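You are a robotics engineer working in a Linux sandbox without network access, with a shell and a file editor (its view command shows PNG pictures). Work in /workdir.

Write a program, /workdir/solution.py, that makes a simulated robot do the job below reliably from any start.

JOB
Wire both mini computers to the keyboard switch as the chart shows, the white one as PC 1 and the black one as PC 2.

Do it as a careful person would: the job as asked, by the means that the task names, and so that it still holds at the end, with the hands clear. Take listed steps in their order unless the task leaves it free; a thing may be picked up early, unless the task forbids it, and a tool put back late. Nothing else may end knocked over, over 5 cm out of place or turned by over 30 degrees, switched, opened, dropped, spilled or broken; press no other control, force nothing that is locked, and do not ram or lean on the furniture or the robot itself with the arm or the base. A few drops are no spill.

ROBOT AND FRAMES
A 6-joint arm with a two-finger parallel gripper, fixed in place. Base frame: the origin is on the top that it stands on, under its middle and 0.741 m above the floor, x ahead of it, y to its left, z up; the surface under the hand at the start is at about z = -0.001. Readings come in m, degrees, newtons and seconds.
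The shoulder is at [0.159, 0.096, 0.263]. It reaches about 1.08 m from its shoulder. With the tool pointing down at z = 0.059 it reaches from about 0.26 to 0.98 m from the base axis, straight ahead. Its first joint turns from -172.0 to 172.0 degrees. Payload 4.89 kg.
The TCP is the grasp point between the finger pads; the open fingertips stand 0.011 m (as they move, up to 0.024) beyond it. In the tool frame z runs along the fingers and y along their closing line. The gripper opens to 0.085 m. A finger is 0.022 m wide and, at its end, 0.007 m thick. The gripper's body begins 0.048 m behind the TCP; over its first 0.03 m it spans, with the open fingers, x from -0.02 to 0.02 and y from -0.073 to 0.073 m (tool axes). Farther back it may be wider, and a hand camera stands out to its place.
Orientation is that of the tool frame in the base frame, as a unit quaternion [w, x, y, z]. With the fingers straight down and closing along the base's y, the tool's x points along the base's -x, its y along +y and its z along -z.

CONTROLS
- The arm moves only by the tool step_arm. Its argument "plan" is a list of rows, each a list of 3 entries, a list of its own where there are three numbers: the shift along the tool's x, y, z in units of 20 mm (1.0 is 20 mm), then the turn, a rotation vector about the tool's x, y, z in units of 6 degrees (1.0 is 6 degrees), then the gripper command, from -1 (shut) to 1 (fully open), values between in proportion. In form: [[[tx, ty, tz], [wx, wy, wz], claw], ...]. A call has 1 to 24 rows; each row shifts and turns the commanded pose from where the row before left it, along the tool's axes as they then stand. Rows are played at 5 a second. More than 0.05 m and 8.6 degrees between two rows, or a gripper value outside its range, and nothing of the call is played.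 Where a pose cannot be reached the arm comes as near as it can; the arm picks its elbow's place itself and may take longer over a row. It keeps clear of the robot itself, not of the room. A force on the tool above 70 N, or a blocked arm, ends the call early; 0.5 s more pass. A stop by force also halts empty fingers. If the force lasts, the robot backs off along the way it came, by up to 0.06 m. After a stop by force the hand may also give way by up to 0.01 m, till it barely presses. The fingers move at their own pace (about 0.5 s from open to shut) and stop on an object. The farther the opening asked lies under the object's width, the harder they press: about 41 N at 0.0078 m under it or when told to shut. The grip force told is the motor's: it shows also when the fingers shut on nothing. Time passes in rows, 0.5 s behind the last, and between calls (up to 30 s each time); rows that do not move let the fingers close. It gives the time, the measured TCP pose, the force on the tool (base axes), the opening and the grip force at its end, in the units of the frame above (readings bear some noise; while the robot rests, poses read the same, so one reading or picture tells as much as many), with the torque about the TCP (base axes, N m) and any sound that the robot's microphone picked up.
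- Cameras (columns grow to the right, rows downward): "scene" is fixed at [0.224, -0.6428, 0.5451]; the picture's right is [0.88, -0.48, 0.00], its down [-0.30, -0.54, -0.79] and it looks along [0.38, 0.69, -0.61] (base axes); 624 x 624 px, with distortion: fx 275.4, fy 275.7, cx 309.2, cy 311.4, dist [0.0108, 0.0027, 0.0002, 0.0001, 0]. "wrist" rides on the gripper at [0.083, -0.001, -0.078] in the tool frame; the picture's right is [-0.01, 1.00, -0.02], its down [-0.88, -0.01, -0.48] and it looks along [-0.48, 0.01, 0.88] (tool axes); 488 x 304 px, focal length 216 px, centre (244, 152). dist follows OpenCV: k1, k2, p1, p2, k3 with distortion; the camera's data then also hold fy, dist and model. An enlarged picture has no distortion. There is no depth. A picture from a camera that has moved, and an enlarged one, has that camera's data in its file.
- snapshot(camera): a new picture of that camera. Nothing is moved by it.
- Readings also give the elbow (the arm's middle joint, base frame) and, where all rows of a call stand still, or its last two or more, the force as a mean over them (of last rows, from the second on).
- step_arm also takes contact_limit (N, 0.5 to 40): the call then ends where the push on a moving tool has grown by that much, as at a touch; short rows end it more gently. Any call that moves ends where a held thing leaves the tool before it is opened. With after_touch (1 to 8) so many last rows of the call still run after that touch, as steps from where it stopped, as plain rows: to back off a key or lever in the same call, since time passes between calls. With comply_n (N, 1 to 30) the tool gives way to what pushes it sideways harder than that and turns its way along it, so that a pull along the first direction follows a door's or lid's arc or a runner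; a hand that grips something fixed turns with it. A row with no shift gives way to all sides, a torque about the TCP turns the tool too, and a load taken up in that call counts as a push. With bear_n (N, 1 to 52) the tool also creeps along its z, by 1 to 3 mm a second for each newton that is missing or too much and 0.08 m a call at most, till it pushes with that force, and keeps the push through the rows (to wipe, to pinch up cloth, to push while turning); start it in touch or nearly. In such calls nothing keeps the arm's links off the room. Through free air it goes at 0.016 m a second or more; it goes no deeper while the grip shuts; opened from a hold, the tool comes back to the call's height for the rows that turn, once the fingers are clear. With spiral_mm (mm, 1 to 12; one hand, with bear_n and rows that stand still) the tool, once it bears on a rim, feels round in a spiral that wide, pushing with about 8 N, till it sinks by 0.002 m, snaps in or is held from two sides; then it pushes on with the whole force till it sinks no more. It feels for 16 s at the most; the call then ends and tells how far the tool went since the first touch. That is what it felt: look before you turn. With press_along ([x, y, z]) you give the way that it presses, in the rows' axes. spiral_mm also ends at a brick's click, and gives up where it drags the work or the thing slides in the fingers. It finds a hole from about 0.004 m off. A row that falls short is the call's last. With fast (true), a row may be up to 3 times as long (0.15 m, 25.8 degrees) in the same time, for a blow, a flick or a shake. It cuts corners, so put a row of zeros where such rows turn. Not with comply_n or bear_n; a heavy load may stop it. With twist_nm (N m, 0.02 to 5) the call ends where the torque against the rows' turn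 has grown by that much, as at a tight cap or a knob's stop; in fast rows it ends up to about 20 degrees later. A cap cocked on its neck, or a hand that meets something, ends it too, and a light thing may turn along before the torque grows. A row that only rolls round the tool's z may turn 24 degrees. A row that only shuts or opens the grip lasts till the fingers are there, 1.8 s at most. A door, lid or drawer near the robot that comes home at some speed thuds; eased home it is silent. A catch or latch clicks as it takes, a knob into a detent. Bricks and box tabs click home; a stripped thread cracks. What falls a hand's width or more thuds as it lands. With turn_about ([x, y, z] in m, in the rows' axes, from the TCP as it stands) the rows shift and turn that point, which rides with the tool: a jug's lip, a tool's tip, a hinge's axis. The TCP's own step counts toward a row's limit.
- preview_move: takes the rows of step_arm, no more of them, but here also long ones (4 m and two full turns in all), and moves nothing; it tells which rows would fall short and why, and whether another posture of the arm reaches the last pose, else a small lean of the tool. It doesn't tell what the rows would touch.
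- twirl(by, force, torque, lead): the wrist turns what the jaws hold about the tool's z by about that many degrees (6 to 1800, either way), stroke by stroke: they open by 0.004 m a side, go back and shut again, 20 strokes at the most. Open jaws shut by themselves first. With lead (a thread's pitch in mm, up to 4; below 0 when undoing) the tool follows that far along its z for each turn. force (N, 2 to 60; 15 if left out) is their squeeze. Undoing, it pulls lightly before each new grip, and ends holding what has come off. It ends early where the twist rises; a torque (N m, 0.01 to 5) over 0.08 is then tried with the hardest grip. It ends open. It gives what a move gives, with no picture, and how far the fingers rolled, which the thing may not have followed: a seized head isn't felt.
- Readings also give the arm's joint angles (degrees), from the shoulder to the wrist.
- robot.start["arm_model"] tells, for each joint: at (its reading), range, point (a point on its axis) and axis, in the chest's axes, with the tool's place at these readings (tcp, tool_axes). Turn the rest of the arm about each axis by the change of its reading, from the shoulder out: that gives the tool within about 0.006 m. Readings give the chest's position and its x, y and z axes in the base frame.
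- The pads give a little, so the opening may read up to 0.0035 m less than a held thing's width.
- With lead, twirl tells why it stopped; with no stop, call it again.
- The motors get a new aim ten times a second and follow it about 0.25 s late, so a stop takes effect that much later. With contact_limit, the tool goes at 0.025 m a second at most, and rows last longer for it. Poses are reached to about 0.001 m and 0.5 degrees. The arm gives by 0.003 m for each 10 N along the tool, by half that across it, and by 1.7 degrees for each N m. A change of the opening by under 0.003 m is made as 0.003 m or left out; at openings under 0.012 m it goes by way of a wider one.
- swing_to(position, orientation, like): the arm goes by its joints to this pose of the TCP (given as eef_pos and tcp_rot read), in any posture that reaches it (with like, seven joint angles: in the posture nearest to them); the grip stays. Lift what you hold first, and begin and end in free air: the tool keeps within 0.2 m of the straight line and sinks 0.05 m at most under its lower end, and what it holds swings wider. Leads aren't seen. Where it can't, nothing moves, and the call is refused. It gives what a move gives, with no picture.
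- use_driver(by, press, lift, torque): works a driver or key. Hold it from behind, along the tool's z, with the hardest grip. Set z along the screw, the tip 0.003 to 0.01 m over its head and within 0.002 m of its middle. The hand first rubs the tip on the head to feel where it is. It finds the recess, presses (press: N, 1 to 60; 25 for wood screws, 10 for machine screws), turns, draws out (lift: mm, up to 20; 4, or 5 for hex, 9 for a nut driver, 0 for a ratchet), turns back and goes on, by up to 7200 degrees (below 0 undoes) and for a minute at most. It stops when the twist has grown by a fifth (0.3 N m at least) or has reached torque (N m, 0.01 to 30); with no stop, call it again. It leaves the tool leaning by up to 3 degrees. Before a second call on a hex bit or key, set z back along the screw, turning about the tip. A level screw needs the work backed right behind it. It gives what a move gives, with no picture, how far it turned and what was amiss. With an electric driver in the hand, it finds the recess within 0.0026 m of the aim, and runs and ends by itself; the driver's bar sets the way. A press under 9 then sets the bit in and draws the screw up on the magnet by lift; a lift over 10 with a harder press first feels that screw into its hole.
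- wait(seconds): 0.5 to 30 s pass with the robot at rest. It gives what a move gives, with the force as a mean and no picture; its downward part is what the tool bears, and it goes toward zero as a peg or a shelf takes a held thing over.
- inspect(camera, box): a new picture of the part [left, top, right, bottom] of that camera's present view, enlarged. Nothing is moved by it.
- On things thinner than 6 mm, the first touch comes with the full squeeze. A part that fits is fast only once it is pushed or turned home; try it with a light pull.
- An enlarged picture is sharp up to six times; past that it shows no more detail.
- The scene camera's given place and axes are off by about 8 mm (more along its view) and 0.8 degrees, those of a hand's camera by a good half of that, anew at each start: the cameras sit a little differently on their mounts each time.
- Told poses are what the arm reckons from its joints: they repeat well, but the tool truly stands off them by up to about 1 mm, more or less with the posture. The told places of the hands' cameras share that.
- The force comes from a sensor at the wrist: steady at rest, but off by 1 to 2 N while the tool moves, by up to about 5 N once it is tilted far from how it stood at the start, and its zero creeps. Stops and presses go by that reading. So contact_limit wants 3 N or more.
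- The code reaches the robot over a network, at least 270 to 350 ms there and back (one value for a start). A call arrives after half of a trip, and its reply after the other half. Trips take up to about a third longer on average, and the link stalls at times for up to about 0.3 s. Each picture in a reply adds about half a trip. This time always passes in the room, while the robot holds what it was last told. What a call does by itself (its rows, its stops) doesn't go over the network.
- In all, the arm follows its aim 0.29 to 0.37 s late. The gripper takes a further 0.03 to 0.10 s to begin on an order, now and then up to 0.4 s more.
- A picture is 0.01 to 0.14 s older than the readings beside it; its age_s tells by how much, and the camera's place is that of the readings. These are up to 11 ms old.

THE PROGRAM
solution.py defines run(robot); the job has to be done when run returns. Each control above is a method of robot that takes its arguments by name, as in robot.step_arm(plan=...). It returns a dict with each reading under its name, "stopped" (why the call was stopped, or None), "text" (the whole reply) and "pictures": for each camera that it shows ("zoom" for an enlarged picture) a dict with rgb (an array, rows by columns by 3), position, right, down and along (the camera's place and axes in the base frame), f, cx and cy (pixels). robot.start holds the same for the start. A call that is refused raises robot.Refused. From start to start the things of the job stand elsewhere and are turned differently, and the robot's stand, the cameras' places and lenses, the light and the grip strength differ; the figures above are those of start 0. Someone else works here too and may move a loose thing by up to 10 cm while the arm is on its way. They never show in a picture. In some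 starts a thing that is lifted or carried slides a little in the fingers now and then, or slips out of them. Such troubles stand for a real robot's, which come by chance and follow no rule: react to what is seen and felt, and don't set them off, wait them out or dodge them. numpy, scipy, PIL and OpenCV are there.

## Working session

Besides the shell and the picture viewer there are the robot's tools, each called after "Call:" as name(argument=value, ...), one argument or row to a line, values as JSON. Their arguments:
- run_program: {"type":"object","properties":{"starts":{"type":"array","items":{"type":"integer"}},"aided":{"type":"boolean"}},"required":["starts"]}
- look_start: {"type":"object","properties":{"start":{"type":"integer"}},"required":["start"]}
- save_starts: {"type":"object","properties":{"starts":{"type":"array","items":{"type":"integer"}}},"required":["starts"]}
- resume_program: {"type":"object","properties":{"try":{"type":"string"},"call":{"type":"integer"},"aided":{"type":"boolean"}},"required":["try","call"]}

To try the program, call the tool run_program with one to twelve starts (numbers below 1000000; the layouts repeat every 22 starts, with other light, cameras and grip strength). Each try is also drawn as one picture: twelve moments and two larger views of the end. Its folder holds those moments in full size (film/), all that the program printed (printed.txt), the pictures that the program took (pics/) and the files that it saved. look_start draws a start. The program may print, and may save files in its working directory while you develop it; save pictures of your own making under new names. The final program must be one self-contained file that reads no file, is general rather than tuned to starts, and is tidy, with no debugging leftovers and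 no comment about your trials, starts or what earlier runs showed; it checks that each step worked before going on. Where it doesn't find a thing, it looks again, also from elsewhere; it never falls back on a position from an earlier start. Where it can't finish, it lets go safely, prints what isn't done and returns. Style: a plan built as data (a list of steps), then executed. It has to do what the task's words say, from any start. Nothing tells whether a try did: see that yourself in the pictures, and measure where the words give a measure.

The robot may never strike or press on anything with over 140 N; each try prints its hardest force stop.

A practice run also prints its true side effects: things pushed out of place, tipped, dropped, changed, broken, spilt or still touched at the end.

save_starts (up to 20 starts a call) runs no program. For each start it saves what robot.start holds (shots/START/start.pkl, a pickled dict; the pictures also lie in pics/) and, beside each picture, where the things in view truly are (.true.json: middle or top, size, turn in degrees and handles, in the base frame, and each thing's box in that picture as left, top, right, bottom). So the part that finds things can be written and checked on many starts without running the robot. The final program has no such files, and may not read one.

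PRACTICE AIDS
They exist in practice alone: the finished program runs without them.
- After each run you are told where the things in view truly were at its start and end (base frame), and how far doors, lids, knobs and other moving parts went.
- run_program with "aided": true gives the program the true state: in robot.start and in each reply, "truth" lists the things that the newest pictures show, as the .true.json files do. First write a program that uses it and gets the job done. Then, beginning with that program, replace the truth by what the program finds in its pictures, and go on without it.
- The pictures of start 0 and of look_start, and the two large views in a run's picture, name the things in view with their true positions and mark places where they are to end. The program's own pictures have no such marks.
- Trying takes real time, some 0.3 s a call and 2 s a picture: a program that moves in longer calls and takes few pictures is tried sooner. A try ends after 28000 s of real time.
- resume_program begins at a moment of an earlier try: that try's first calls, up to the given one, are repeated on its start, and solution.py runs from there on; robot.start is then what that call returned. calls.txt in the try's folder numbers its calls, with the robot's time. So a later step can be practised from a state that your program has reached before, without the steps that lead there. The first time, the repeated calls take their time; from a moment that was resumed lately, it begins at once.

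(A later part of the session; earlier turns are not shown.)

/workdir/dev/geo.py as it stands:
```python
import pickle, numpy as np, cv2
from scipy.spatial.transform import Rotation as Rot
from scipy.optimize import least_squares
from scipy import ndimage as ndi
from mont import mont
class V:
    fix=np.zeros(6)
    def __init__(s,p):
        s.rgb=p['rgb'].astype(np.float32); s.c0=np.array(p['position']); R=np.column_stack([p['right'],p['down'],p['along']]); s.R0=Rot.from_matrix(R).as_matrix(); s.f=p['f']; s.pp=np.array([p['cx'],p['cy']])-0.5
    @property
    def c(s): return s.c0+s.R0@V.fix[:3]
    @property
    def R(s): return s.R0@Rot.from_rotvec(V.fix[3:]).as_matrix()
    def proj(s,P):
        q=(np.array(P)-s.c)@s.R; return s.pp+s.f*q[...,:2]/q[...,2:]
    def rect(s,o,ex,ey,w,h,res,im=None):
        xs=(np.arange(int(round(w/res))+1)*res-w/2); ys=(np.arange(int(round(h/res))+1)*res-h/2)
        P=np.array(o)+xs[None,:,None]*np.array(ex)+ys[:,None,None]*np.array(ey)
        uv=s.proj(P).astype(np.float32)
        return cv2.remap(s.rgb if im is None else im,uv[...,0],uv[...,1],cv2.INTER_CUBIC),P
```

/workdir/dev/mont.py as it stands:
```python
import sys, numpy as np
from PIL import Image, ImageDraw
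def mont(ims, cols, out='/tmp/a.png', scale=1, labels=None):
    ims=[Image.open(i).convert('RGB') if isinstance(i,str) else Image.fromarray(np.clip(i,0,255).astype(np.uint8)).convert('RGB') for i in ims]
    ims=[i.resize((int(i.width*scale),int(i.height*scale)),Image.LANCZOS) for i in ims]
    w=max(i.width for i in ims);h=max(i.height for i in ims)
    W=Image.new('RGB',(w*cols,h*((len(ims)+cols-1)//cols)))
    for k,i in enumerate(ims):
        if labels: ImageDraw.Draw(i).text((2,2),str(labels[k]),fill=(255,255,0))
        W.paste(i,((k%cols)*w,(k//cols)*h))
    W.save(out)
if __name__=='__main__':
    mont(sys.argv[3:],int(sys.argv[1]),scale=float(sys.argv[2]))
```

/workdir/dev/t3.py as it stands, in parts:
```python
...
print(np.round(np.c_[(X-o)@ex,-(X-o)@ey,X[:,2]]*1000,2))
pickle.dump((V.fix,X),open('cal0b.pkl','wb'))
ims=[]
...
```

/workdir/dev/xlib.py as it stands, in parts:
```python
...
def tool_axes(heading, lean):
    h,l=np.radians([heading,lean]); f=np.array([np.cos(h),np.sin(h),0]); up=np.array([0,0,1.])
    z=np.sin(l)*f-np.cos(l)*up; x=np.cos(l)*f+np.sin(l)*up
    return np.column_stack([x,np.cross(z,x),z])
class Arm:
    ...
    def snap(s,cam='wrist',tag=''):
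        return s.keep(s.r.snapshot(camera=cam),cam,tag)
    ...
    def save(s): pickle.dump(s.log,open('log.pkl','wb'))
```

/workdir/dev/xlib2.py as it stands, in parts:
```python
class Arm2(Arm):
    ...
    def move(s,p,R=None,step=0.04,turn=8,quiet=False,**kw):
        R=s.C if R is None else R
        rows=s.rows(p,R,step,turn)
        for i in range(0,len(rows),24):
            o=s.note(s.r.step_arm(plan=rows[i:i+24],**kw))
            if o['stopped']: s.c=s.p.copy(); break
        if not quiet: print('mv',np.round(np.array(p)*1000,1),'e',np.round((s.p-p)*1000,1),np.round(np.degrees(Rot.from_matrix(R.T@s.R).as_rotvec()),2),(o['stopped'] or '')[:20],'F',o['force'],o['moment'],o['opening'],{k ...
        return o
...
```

```bash
cd /workdir; head -25 runs/005_start0/printed.txt | sed -e 's/ F .*//' -e 's/mv .* e / /' | paste - - ; sed -n 27,88p runs/005_start0/printed.txt | grep -v -e '^tcp' -e '^time' -e '^eef' | sed -e 's/mv .* e / /' -e "s/'name': 'red video plug',//"; cd dev; python3 -c "
import pickle
from mont import mont
L=pickle.load(open('../runs/005_start0/log.pkl','rb'))
g=lambda im:255*(im/255.)**0.6
mont([g(l['pic']['rgb'])[-304:,:488] if l['tag']!='in' else g(l['pic']['rgb'])[160:464,68:556] for l in L if l['tag'] in ('lift','front','in','done')],4,scale=0.9)
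"
```

```text
 [0.4 0.  0.6] [ 0.16 -0.    0.08] 	 [ 0.1 -0.2  0.1] [ 0.08  0.08 -0.  ] 
 [-0.1 -0.2  0.1] [ 0.08  0.08 -0.  ] 	 [-0.3 -0.2  0.1] [ 0.08  0.08 -0.  ] 
 [-0.5 -0.2  0.1] [ 0.08  0.08 -0.  ] 	 [ 0.1 -0.5  0.2] [ 0.16  0.16 -0.  ] 
 [ 0.4  0.2 -0.1] [ 0.16 -0.   -0.  ] 	 [ 0.1  0.1 -0.1] [ 0.08  0.08 -0.  ] 
 [-0.1  0.1 -0.1] [ 0.08  0.08 -0.  ] 	 [-0.3  0.1 -0.1] [ 0.08  0.08 -0.  ] 
 [ 0.2 -0.4  0.1] [ 0.16  0.16 -0.  ] 	 [ 0.  -0.5  0.1] [ 0.08  0.08 -0.  ] 
 [-0.2 -0.5  0.1] [ 0.08  0.08 -0.  ] 	 [0.6 0.4 0.2] [0.08 0.08 0.15] 
 [0.5 0.5 0.1] [0.08 0.08 0.3 ] 	 [ 0.4 -0.4 -0.1] [ 0.16  0.   -0.04] 
 [ 0.4 -0.3 -0.1] [0.16 0.   0.11] 	 [ 0.4 -0.3 -0.1] [0.16 0.   0.26] 
 [ 0.4 -0.3 -0.2] [ 0.16  0.   -0.07] 	 [ 0.4 -0.3 -0.2] [0.16 0.   0.08] 
 [ 0.4 -0.3 -0.2] [0.16 0.   0.23] 	 [0.3 0.3 0.2] [ 0.24  0.08 -0.  ] 
 [0.4 0.4 0.2] [ 0.24  0.08 -0.  ] 	 [0.1 0.7 0.4] [ 0.24  0.08 -0.  ] 
 [0.  0.5 0.4] [ 0.08  0.08 -0.  ] 	
 [0.5 0.4 0.8] [0.   0.   0.11]  F [0.1, 0.3, 0.7] [-0.03, 0.02, 0.0] 0.0317 {}
   truth { 'centre': [0.59, -0.138, 0.005], 'yaw': 4.0, 'tilt': 90, 'foot_top_z': [-0.001, 0.01]} [ 0.59   -0.138   0.0046]
grip 0 0.0195 40.2 [0.3, 0.2, 0.6]
 [-0.3  0.6  0.4] [0.   0.   0.11]  F [-0.1, 0.1, -0.6] [0.0, -0.01, -0.02] 0.0195 {}
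   truth { 'centre': [0.591, -0.158, 0.039], 'yaw': 4.0, 'tilt': 90, 'foot_top_z': [0.034, 0.045]} [ 0.5912 -0.1577  0.0392]
 [ 0.2  0.8 -0.1] [-0.24  0.09  0.17]  F [-0.4, -0.1, -0.2] [0.01, -0.06, -0.02] 0.0195 {}
   truth { 'centre': [0.673, -0.155, 0.037], 'yaw': -3.0, 'tilt': 90, 'foot_top_z': [0.031, 0.042]} [ 0.6735 -0.1545  0.0361]
 [ 0.  -0.  -0.1] [-0.24  0.09  0.17]  F [0.1, -0.4, -0.3] [0.06, 0.0, 0.0] 0.0195 {}
 [ 0.3  0.4 -0.1] [-0.24  0.09  0.17]  F [-0.1, -0.6, -0.4] [0.08, 0.0, 0.0] 0.0195 {}
 [ 0.3 -0.6 -0.1] [-0.24  0.09  0.17]  F [-0.1, -0.4, -0.2] [0.07, -0.01, -0.01] 0.0195 {}
 [-0.2 -0.4  0.1] [-0.24  0.09  0.17]  F [0.3, -0.5, 0.1] [0.05, 0.01, -0.01] 0.0195 {}
 [-0.  -0.4 -0. ] [-0.24  0.09  0.17]  F [-0.3, -1.1, 0.4] [0.01, 0.05, 0.0] 0.0195 {}
 [ 0.1 -0.3  0.1] [-0.32  0.01  0.17]  F [1.0, -2.6, 0.0] [-0.03, 0.02, -0.03] 0.0195 {}
 [ 0.1 -1.1  0.1] [-0.16  0.    0.17]  F [-1.0, -3.1, 0.0] [-0.02, 0.04, 0.01] 0.0195 {}
 [ 0.1 -1.5  0.2] [-0.25 -0.07  0.17]  F [-0.3, -5.1, 0.2] [-0.1, -0.02, -0.01] 0.0195 {}
 [ 0.  -2.   0.2] [-0.17 -0.16  0.17]  F [0.0, -6.0, -0.1] [-0.11, -0.01, -0.02] 0.0195 {}
 [ 0.1 -2.3  0.1] [-0.17 -0.32  0.17]  F [-1.4, -7.7, -0.1] [-0.08, 0.0, 0.01] 0.0195 {}
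 [ 0.1 -3.   0.1] [-0.17 -0.32  0.17]  F [-1.4, -8.3, -0.4] [-0.1, 0.0, 0.01] 0.0195 {}
 [-0.1 -2.6  0.2] [-0.25 -0.4   0.17]  F [-0.2, -9.1, -0.6] [-0.12, -0.01, 0.0] 0.0195 {}
 [-0.1 -3.5  0.2] [-0.25 -0.4   0.17]  F [-0.4, -8.7, -0.7] [-0.16, -0.02, -0.01] 0.0195 {}
 [-0.1 -3.3  0.2] [-0.25 -0.4   0.17]  F [0.2, -9.1, -0.5] [-0.15, 0.06, -0.01] 0.0195 {}
 [-0.  -2.7  0.1] [-0.25 -0.4   0.17]  F [0.1, -8.9, -0.9] [-0.16, 0.03, -0.01] 0.0195 {'heard': 'snap'}
 [-0.1 -3.3  0.2] [-0.34 -0.48  0.17]  F [-0.3, -11.6, -1.4] [-0.2, 0.01, 0.04] 0.0195 {}
 [-0.  -4.3  0.2] [-0.34 -0.48  0.08]  F [-0.4, -12.9, -1.0] [-0.19, 0.02, 0.07] 0.0195 {}
 [ 0.  -5.2  0.2] [-0.02 -0.65 -0.08]  F [-1.5, -15.6, -1.0] [-0.2, 0.06, 0.13] 0.0195 {}
 [-0.1 -6.2  0.2] [-0.02 -0.65 -0.08]  F [-0.7, -19.5, -1.5] [-0.25, 0.03, 0.09] 0.0195 {}
   truth { 'centre': [0.675, -0.125, 0.037], 'yaw': -3.0, 'tilt': 89, 'foot_top_z': [0.031, 0.043]} [ 0.6753 -0.1248  0.0364]
 [ 0.2  0.5 -0. ] [0.   0.   0.08]  F [-0.2, -1.4, -0.5] [-0.03, -0.02, 0.0] 0.0195 {}
grip 0.032 0.0323 0.0 [0.2, -0.1, -0.2]
 [0.1 0.6 0.2] [-0.19 -0.22 -0.19]  F [0.3, 0.7, -0.1] [-0.07, 0.02, 0.01] 0.0323 {}
   truth { 'centre': [0.675, -0.125, 0.036], 'yaw': -3.0, 'tilt': 90, 'foot_top_z': [0.031, 0.042]} [ 0.675  -0.1254  0.0362]
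 [0.3 0.5 0.8] [-0.29  0.02 -0.07]  F [0.1, 0.4, 0.9] [-0.11, 0.02, -0.01] 0.0323 {}
   truth { 'centre': [0.507, -0.127, 0.005], 'yaw': 2.0, 'tilt': 90, 'foot_top_z': [-0.001, 0.01]} [ 0.505  -0.127   0.0046]
grip 0 0.0195 40.5 [0.2, 0.0, 1.0]
 [-0.1  0.1  0.8] [0.17 0.14 0.15]  F [-0.3, 0.5, -0.3] [-0.04, -0.03, -0.03] 0.0195 {}
   truth { 'centre': [0.501, -0.145, 0.04], 'yaw': -12.0, 'tilt': 90, 'foot_top_z': [0.034, 0.046]} [ 0.5006 -0.147   0.0396]
 [-0.1 -0.1  0.1] [-0.06  0.1   0.11]  F [0.0, 0.2, 0.5] [-0.05, -0.01, 0.0] 0.0195 {}
   truth { 'centre': [0.491, -0.144, 0.037], 'yaw': -3.0, 'tilt': 90, 'foot_top_z': [0.031, 0.043]} [ 0.4906 -0.1455  0.0364]
 [-0.1 -0.4  0.3] [-0.06  0.1   0.11]  F [-0.3, 0.0, 0.0] [-0.01, -0.06, -0.02] 0.0195 {}
 [-0.  -0.3 -0.1] [-0.08 -0.08  0.18]  F [-0.4, -0.8, -1.5] [-0.04, -0.08, -0.04] 0.0195 {}
 [ 0.2 -0.8 -0.1] [0.02 0.02 0.13]  F [-1.3, -1.8, -0.4] [-0.04, -0.04, 0.01] 0.0195 {}
 [-0.1 -1.4 -0. ] [-0.24 -0.08  0.14]  F [-0.6, -3.2, -0.6] [-0.07, -0.1, -0.06] 0.0195 {}
 [ 0.3 -1.5  0.1] [-0.09 -0.24  0.18]  F [-1.5, -4.7, -0.9] [-0.1, -0.07, -0.02] 0.0195 {}
 [ 0.3 -2.1  0.2] [-0.09 -0.24  0.18]  F [-2.0, -5.8, -1.3] [-0.13, -0.09, -0.03] 0.0195 {}
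 [ 0.3 -2.6  0.2] [-0.18 -0.67  0.15]  F [-0.9, -8.6, -1.7] [-0.28, -0.09, -0.04] 0.0195 {}
 [ 0.2 -3.6  0.3] [-0.1  -0.75  0.17]  F [-0.9, -9.8, -2.3] [-0.31, -0.05, -0.03] 0.0195 {}
 [ 0.6 -3.5  0.2] [-0.1  -0.59  0.17]  F [-1.7, -9.2, -2.5] [-0.36, -0.06, -0.03] 0.0195 {}
 [ 0.5 -4.4  0.3] [-0.02 -0.83  0.19]  F [-2.3, -11.9, -2.6] [-0.38, -0.01, 0.01] 0.0195 {}
 [ 0.2 -4.2  0.4] [-0.11 -0.9   0.17]  F [-1.2, -11.8, -3.4] [-0.37, -0.06, -0.04] 0.0195 {}
 [ 0.3 -3.9  0.3] [-0.12 -0.57  0.25]  F [-1.0, -9.4, -2.2] [-0.32, -0.09, -0.07] 0.0195 {}
 [ 0.1 -4.8  0.4] [-0.3  -0.9   0.28]  F [-0.3, -13.0, -3.0] [-0.41, -0.11, -0.11] 0.0195 {}
 [ 0.2 -5.7  0.5] [-0.19 -0.98  0.15]  F [-1.4, -15.5, -3.4] [-0.47, -0.05, -0.05] 0.0195 {}
 [ 0.2 -6.6  0.6] [-0.01 -1.16  0.11]  F [-3.1, -18.0, -3.8] [-0.52, 0.0, 0.01] 0.0195 {}
 [ 0.2 -5.2  0.5] [-0.11 -1.06  0.17]  F [-1.3, -16.3, -4.3] [-0.49, -0.02, -0.04] 0.0195 {'heard': 'snap'}
 [ 0.1 -6.2  0.5] [-0.13 -1.08  0.24]  F [-2.9, -18.6, -4.3] [-0.42, 0.04, -0.04] 0.0195 {}
 [ 0.1 -7.2  0.6] [-0.13 -1.24  0.24]  F [-2.1, -22.6, -5.3] [-0.42, 0.03, -0.01] 0.0195 {}
 [-0.  -8.1  0.6] [-0.13 -1.24  0.24]  F [-3.7, -25.2, -5.6] [-0.46, 0.04, -0.01] 0.0195 {}
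```

View /tmp/a.png

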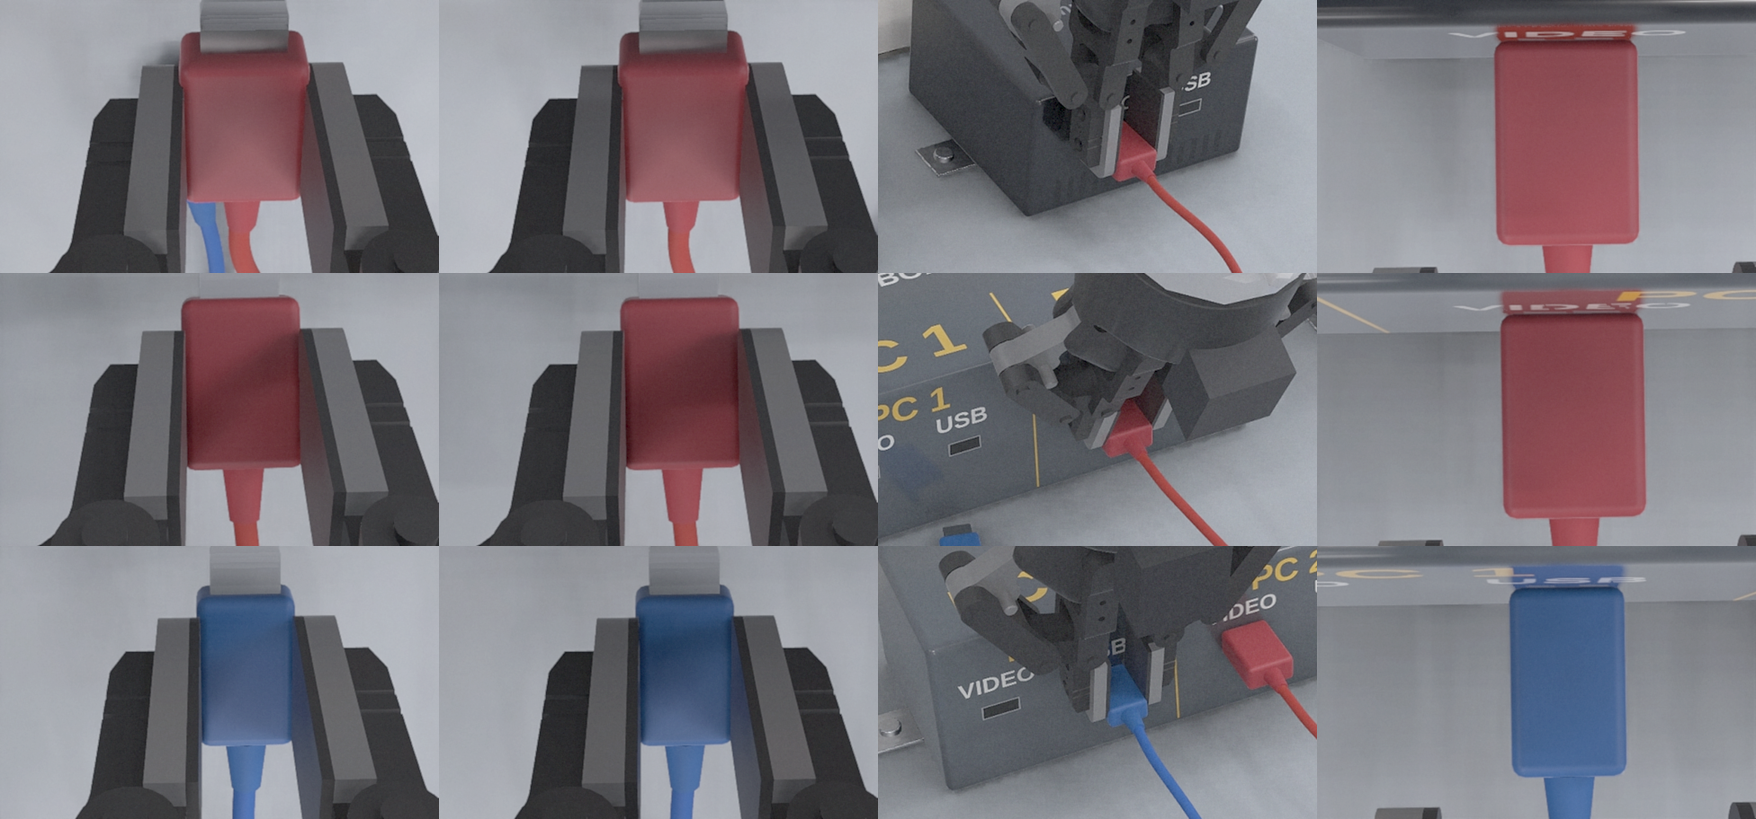

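```bash
cd /workdir/dev && cat > e4.py <<'EOF'
def run(robot):
    a=Arm2(robot); up=np.array([0,0,1.]); rng=np.random.default_rng(0)
    a.move([0.55,-0.25,0.45],tool_axes(120,0))
    a.move([0.36,-0.05,0.42],tool_axes(180,35)); a.snap(tag='plate')
    a.move([0.2,-0.36,0.40],tool_axes(120,35)); a.snap(tag='plate')
    a.move([0.36,-0.05,0.42],tool_axes(180,35))
    a.move([0.25,0.12,0.52],tool_axes(180,15)); a.snap(tag='plate')
    a.move([0.55,-0.25,0.45],tool_axes(180,0))
    a.move([0.5,-0.3,0.45],tool_axes(225,85)); a.snap(tag='cam')
    a.move([0.55,-0.25,0.45],tool_axes(180,0))
    a.move([0.40,-0.2,0.2],tool_axes(90,20))
    out=[]
    for k in range(700):
        b=rng.uniform(-80,95); r=rng.uniform(0.17,0.42) if k<600 else rng.uniform(0.8,1.05)
        P=np.array([r*np.cos(np.radians(b)),r*np.sin(np.radians(b)),rng.choice([0.025,0.06,0.12])]); h=b+90+rng.uniform(-50,100); l=rng.uniform(0,60)
        R=tool_axes(h,l); M=np.array([0.45*np.cos(np.radians(b)),0.45*np.sin(np.radians(b)),0.15]); M0=np.array([0.45*np.cos(np.radians(b/2-13)),0.45*np.sin(np.radians(b/2-13)),0.15])
        rows=[];c,C=a.c,a.C
        for p,Q in ((M0,tool_axes((h+90)/2,10)),(M,tool_axes(h,10)),(P,R)):
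            rows.append([(C.T@(p-c)/0.02).tolist(),(np.degrees(Rot.from_matrix(C.T@Q).as_rotvec())/6).tolist(),-0.3]); c,C=p,Q
        t=time.time(); o=robot.preview_move(plan=rows); out.append((P,h,l,o['text']))
        if k<4: print(time.time()-t,{k:v for k,v in o.items() if k not in('truth',)})
    pickle.dump(out,open('prev.pkl','wb'))
    a.save()
EOF
cat xlib.py xlib2.py e4.py > ../solution.py
```

```text
(no output)
```

Call:
run_program(
  starts=[0],
)

```text
start 0: the program ran to its end; ended at 257 s after 713 calls; force stops 0; side effects: none; picture: runs/006_start0/film.png
truly, at the start (base frame, m): red video lead middle [0.207, -0.296, 0.001]; red video plug middle [0.273, -0.165, 0.005], turned -43.0 degrees; red video plug middle [0.301, -0.269, 0.005], turned -14.0 degrees; blue usb lead middle [0.373, -0.242, 0.001]; blue usb plug middle [0.328, -0.122, 0.004], turned 10.0 degrees; blue usb plug middle [0.418, -0.127, 0.004], turned -16.0 degrees; red video lead middle [0.542, -0.248, 0.003]; red video plug middle [0.505, -0.127, 0.005], turned -12.0 degrees; red video plug middle [0.59, -0.138, 0.005], turned 4.0 degrees; blue usb lead middle [0.638, -0.323, 0.001]; blue usb plug middle [0.584, -0.196, 0.004], turned 12.0 degrees; blue usb plug middle [0.731, -0.224, 0.004], turned -26.0 degrees; wiring chart middle [0.471, 0.137, 0.13], turned -3.0 degrees
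truly, at the end (base frame, m): red video lead middle [0.207, -0.296, 0.001]; red video plug middle [0.273, -0.165, 0.005], turned -43.0 degrees; red video plug middle [0.301, -0.269, 0.005], turned -14.0 degrees; blue usb lead middle [0.373, -0.242, 0.001]; blue usb plug middle [0.328, -0.122, 0.004], turned 10.0 degrees; blue usb plug middle [0.418, -0.127, 0.004], turned -16.0 degrees; red video lead middle [0.542, -0.248, 0.003]; red video plug middle [0.505, -0.127, 0.005], turned -12.0 degrees; red video plug middle [0.59, -0.138, 0.005], turned 4.0 degrees; blue usb lead middle [0.638, -0.323, 0.001]; blue usb plug middle [0.584, -0.196, 0.004], turned 12.0 degrees; blue usb plug middle [0.731, -0.224, 0.004], turned -26.0 degrees; wiring chart middle [0.471, 0.137, 0.13], turned -3.0 degrees
mv [ 550. -250.  450.] e [-0.1 -0.2  0.1] [ 0.06  0.1  -0.16]  F [-0.4, 0.1, 0.0] [-0.02, -0.06, 0.0] 0.0851 {}
mv [360. -50. 420.] e [0.  0.4 0.1] [ 0.18 -0.09  0.18]  F [0.0, 0.2, -0.9] [0.01, 0.08, 0.06] 0.0851 {}
mv [ 200. -360.  400.] e [-0.4  0.  -0.4] [-0.39 -0.09 -0.11]  F [-0.1, 0.9, -0.1] [-0.07, 0.01, 0.07] 0.0851 {}
mv [360. -50. 420.] e [-0.3  0.6 -0.3] [-0.11  0.02 -0.03]  F [-0.4, -0.1, -1.0] [0.04, 0.03, 0.02] 0.0851 {}
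mv [250. 120. 520.] e [-0.7 -0.1  0.1] [ 0.21 -0.07  0.14]  F [-0.2, -0.4, -0.3] [0.08, -0.01, -0.01] 0.0851 {}
mv [ 550. -250.  450.] e [-0.1 -0.8  0.1] [-0.11  0.    0.11]  F [0.1, 0.0, 0.3] [-0.01, 0.03, 0.0] 0.0851 {}
mv [ 500. -300.  450.] e [ 0.3 -0.4  0.4] [ 0.06  0.03 -0.14]  F [0.3, 2.1, -2.9] [-0.32, 0.33, 0.22] 0.0851 {}
mv [ 550. -250.  450.] e [ 0.3 -0.5  0.5] [ 0.23 -0.   -0.11]  F [0.0, -0.1, 0.2] [0.02, 0.0, 0.0] 0.0851 {}
mv [ 400. -200.  200.] e [ 0.4 -0.2  0.6] [ 0.    0.04 -0.  ]  F [-0.1, -0.2, -0.1] [0.04, 0.0, 0.01] 0.0851 {}
0.26173996925354004 {'stopped': None, 'text': "would fall short: row 3 (row 3: the arm would meet the robot's body; short by 0.171 m and 27.0 degrees; no clear posture reaches the last pose from here)", 'would fall short': "row 3 (row 3: the arm would meet the robot's body; short by 0.171 m and 27.0 degrees; no clear posture reaches the last pose from here)", 'pictures': {}}
0.2212376594543457 {'stopped': None, 'text': 'every row is in reach', 'every row is in reach': '', 'pictures': {}}
0.2302100658416748 {'stopped': None, 'text': 'every row is in reach', 'every row is in reach': '', 'pictures': {}}
0.22745728492736816 {'stopped': None, 'text': 'every row is in reach', 'every row is in reach': '', 'pictures': {}}
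```

```bash
cd /workdir/dev && cat > t4.py <<'EOF'
from geo import *
from xlib import tool_axes
import re, collections
L=pickle.load(open('../runs/006_start0/log.pkl','rb')); V.fix,_=pickle.load(open('cal0b.pkl','rb'))
def grid(im,step):
    im=255*(np.clip(im,0,255)/255)**0.5; im[::step]=im[::step]*0.5+[0,100,0]; im[:,::step]=im[:,::step]*0.5+[0,100,0]; return im
ims=[grid(V(l['pic']).rect([0,0,0.1],[1,0,0],[0,-1,0],0.6,0.6,0.00125)[0],40) for l in L[:3]]+[L[3]['pic']['rgb'],255*(L[1]['pic']['rgb']/255)**.5]
D=pickle.load(open('../runs/006_start0/prev.pkl','rb'))
print(collections.Counter(re.sub(r'[-\d.]+','#',d[3])[:170] for d in D).most_common(12))
im=np.full((480,480,3),255,np.uint8)
for P,h,l,t in D[:600]:
    R=tool_axes(h,l); W=P-0.242*R[:,2]-[0.06,0,0.263]; r=np.hypot(*W[:2])
    if r<0.134 or 'row 2' in t or 'row 1' in t: continue
    j1=np.arctan2(W[1],W[0])-np.arcsin(0.134/r); n=np.array([-np.sin(j1),np.cos(j1),0]); e=np.array([np.cos(j1),np.sin(j1),0])
    a=np.cross(n,R[:,2]); a/=np.linalg.norm(a); Q=W+0.1*a
    col=(0,160,0) if 'every' in t else (255,0,0) if 'body' in t else (0,0,255) if 'itself' in t else (0,0,0)
    cv2.circle(im,(int(80+Q@e*1000),int(160-Q[2]*1000)),2,col,-1)
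im[10::50]//=2; im[:,30::50]//=2; cv2.circle(im,(80,160),118,(0,0,0))
mont(ims+[im],3)
EOF
python3 t4.py
```

```text
[('every row is in reach', 365), ("would fall short: row # (row #: the arm would meet the robot's body; short by # m and # degrees; no clear posture reaches the last pose from here; it does with the tool t", 158), ("would fall short: row # (row #: the arm would meet the robot's body; short by # m and # degrees; no clear posture reaches the last pose from here)", 92), ("would fall short: row # (row #: the arm would meet the robot's body; short by # m and # degrees; another posture of the arm reaches the last pose)", 37), ('would fall short: row # (row #: joint # at its end (# is at the shoulder); short by # m and # degrees; no clear posture reaches the last pose from here)', 31), ('would fall short: row # (row #: joint # at its end (# is at the shoulder); short by # m and # degrees; no clear posture reaches the last pose from here; it does with the ', 17)]
```

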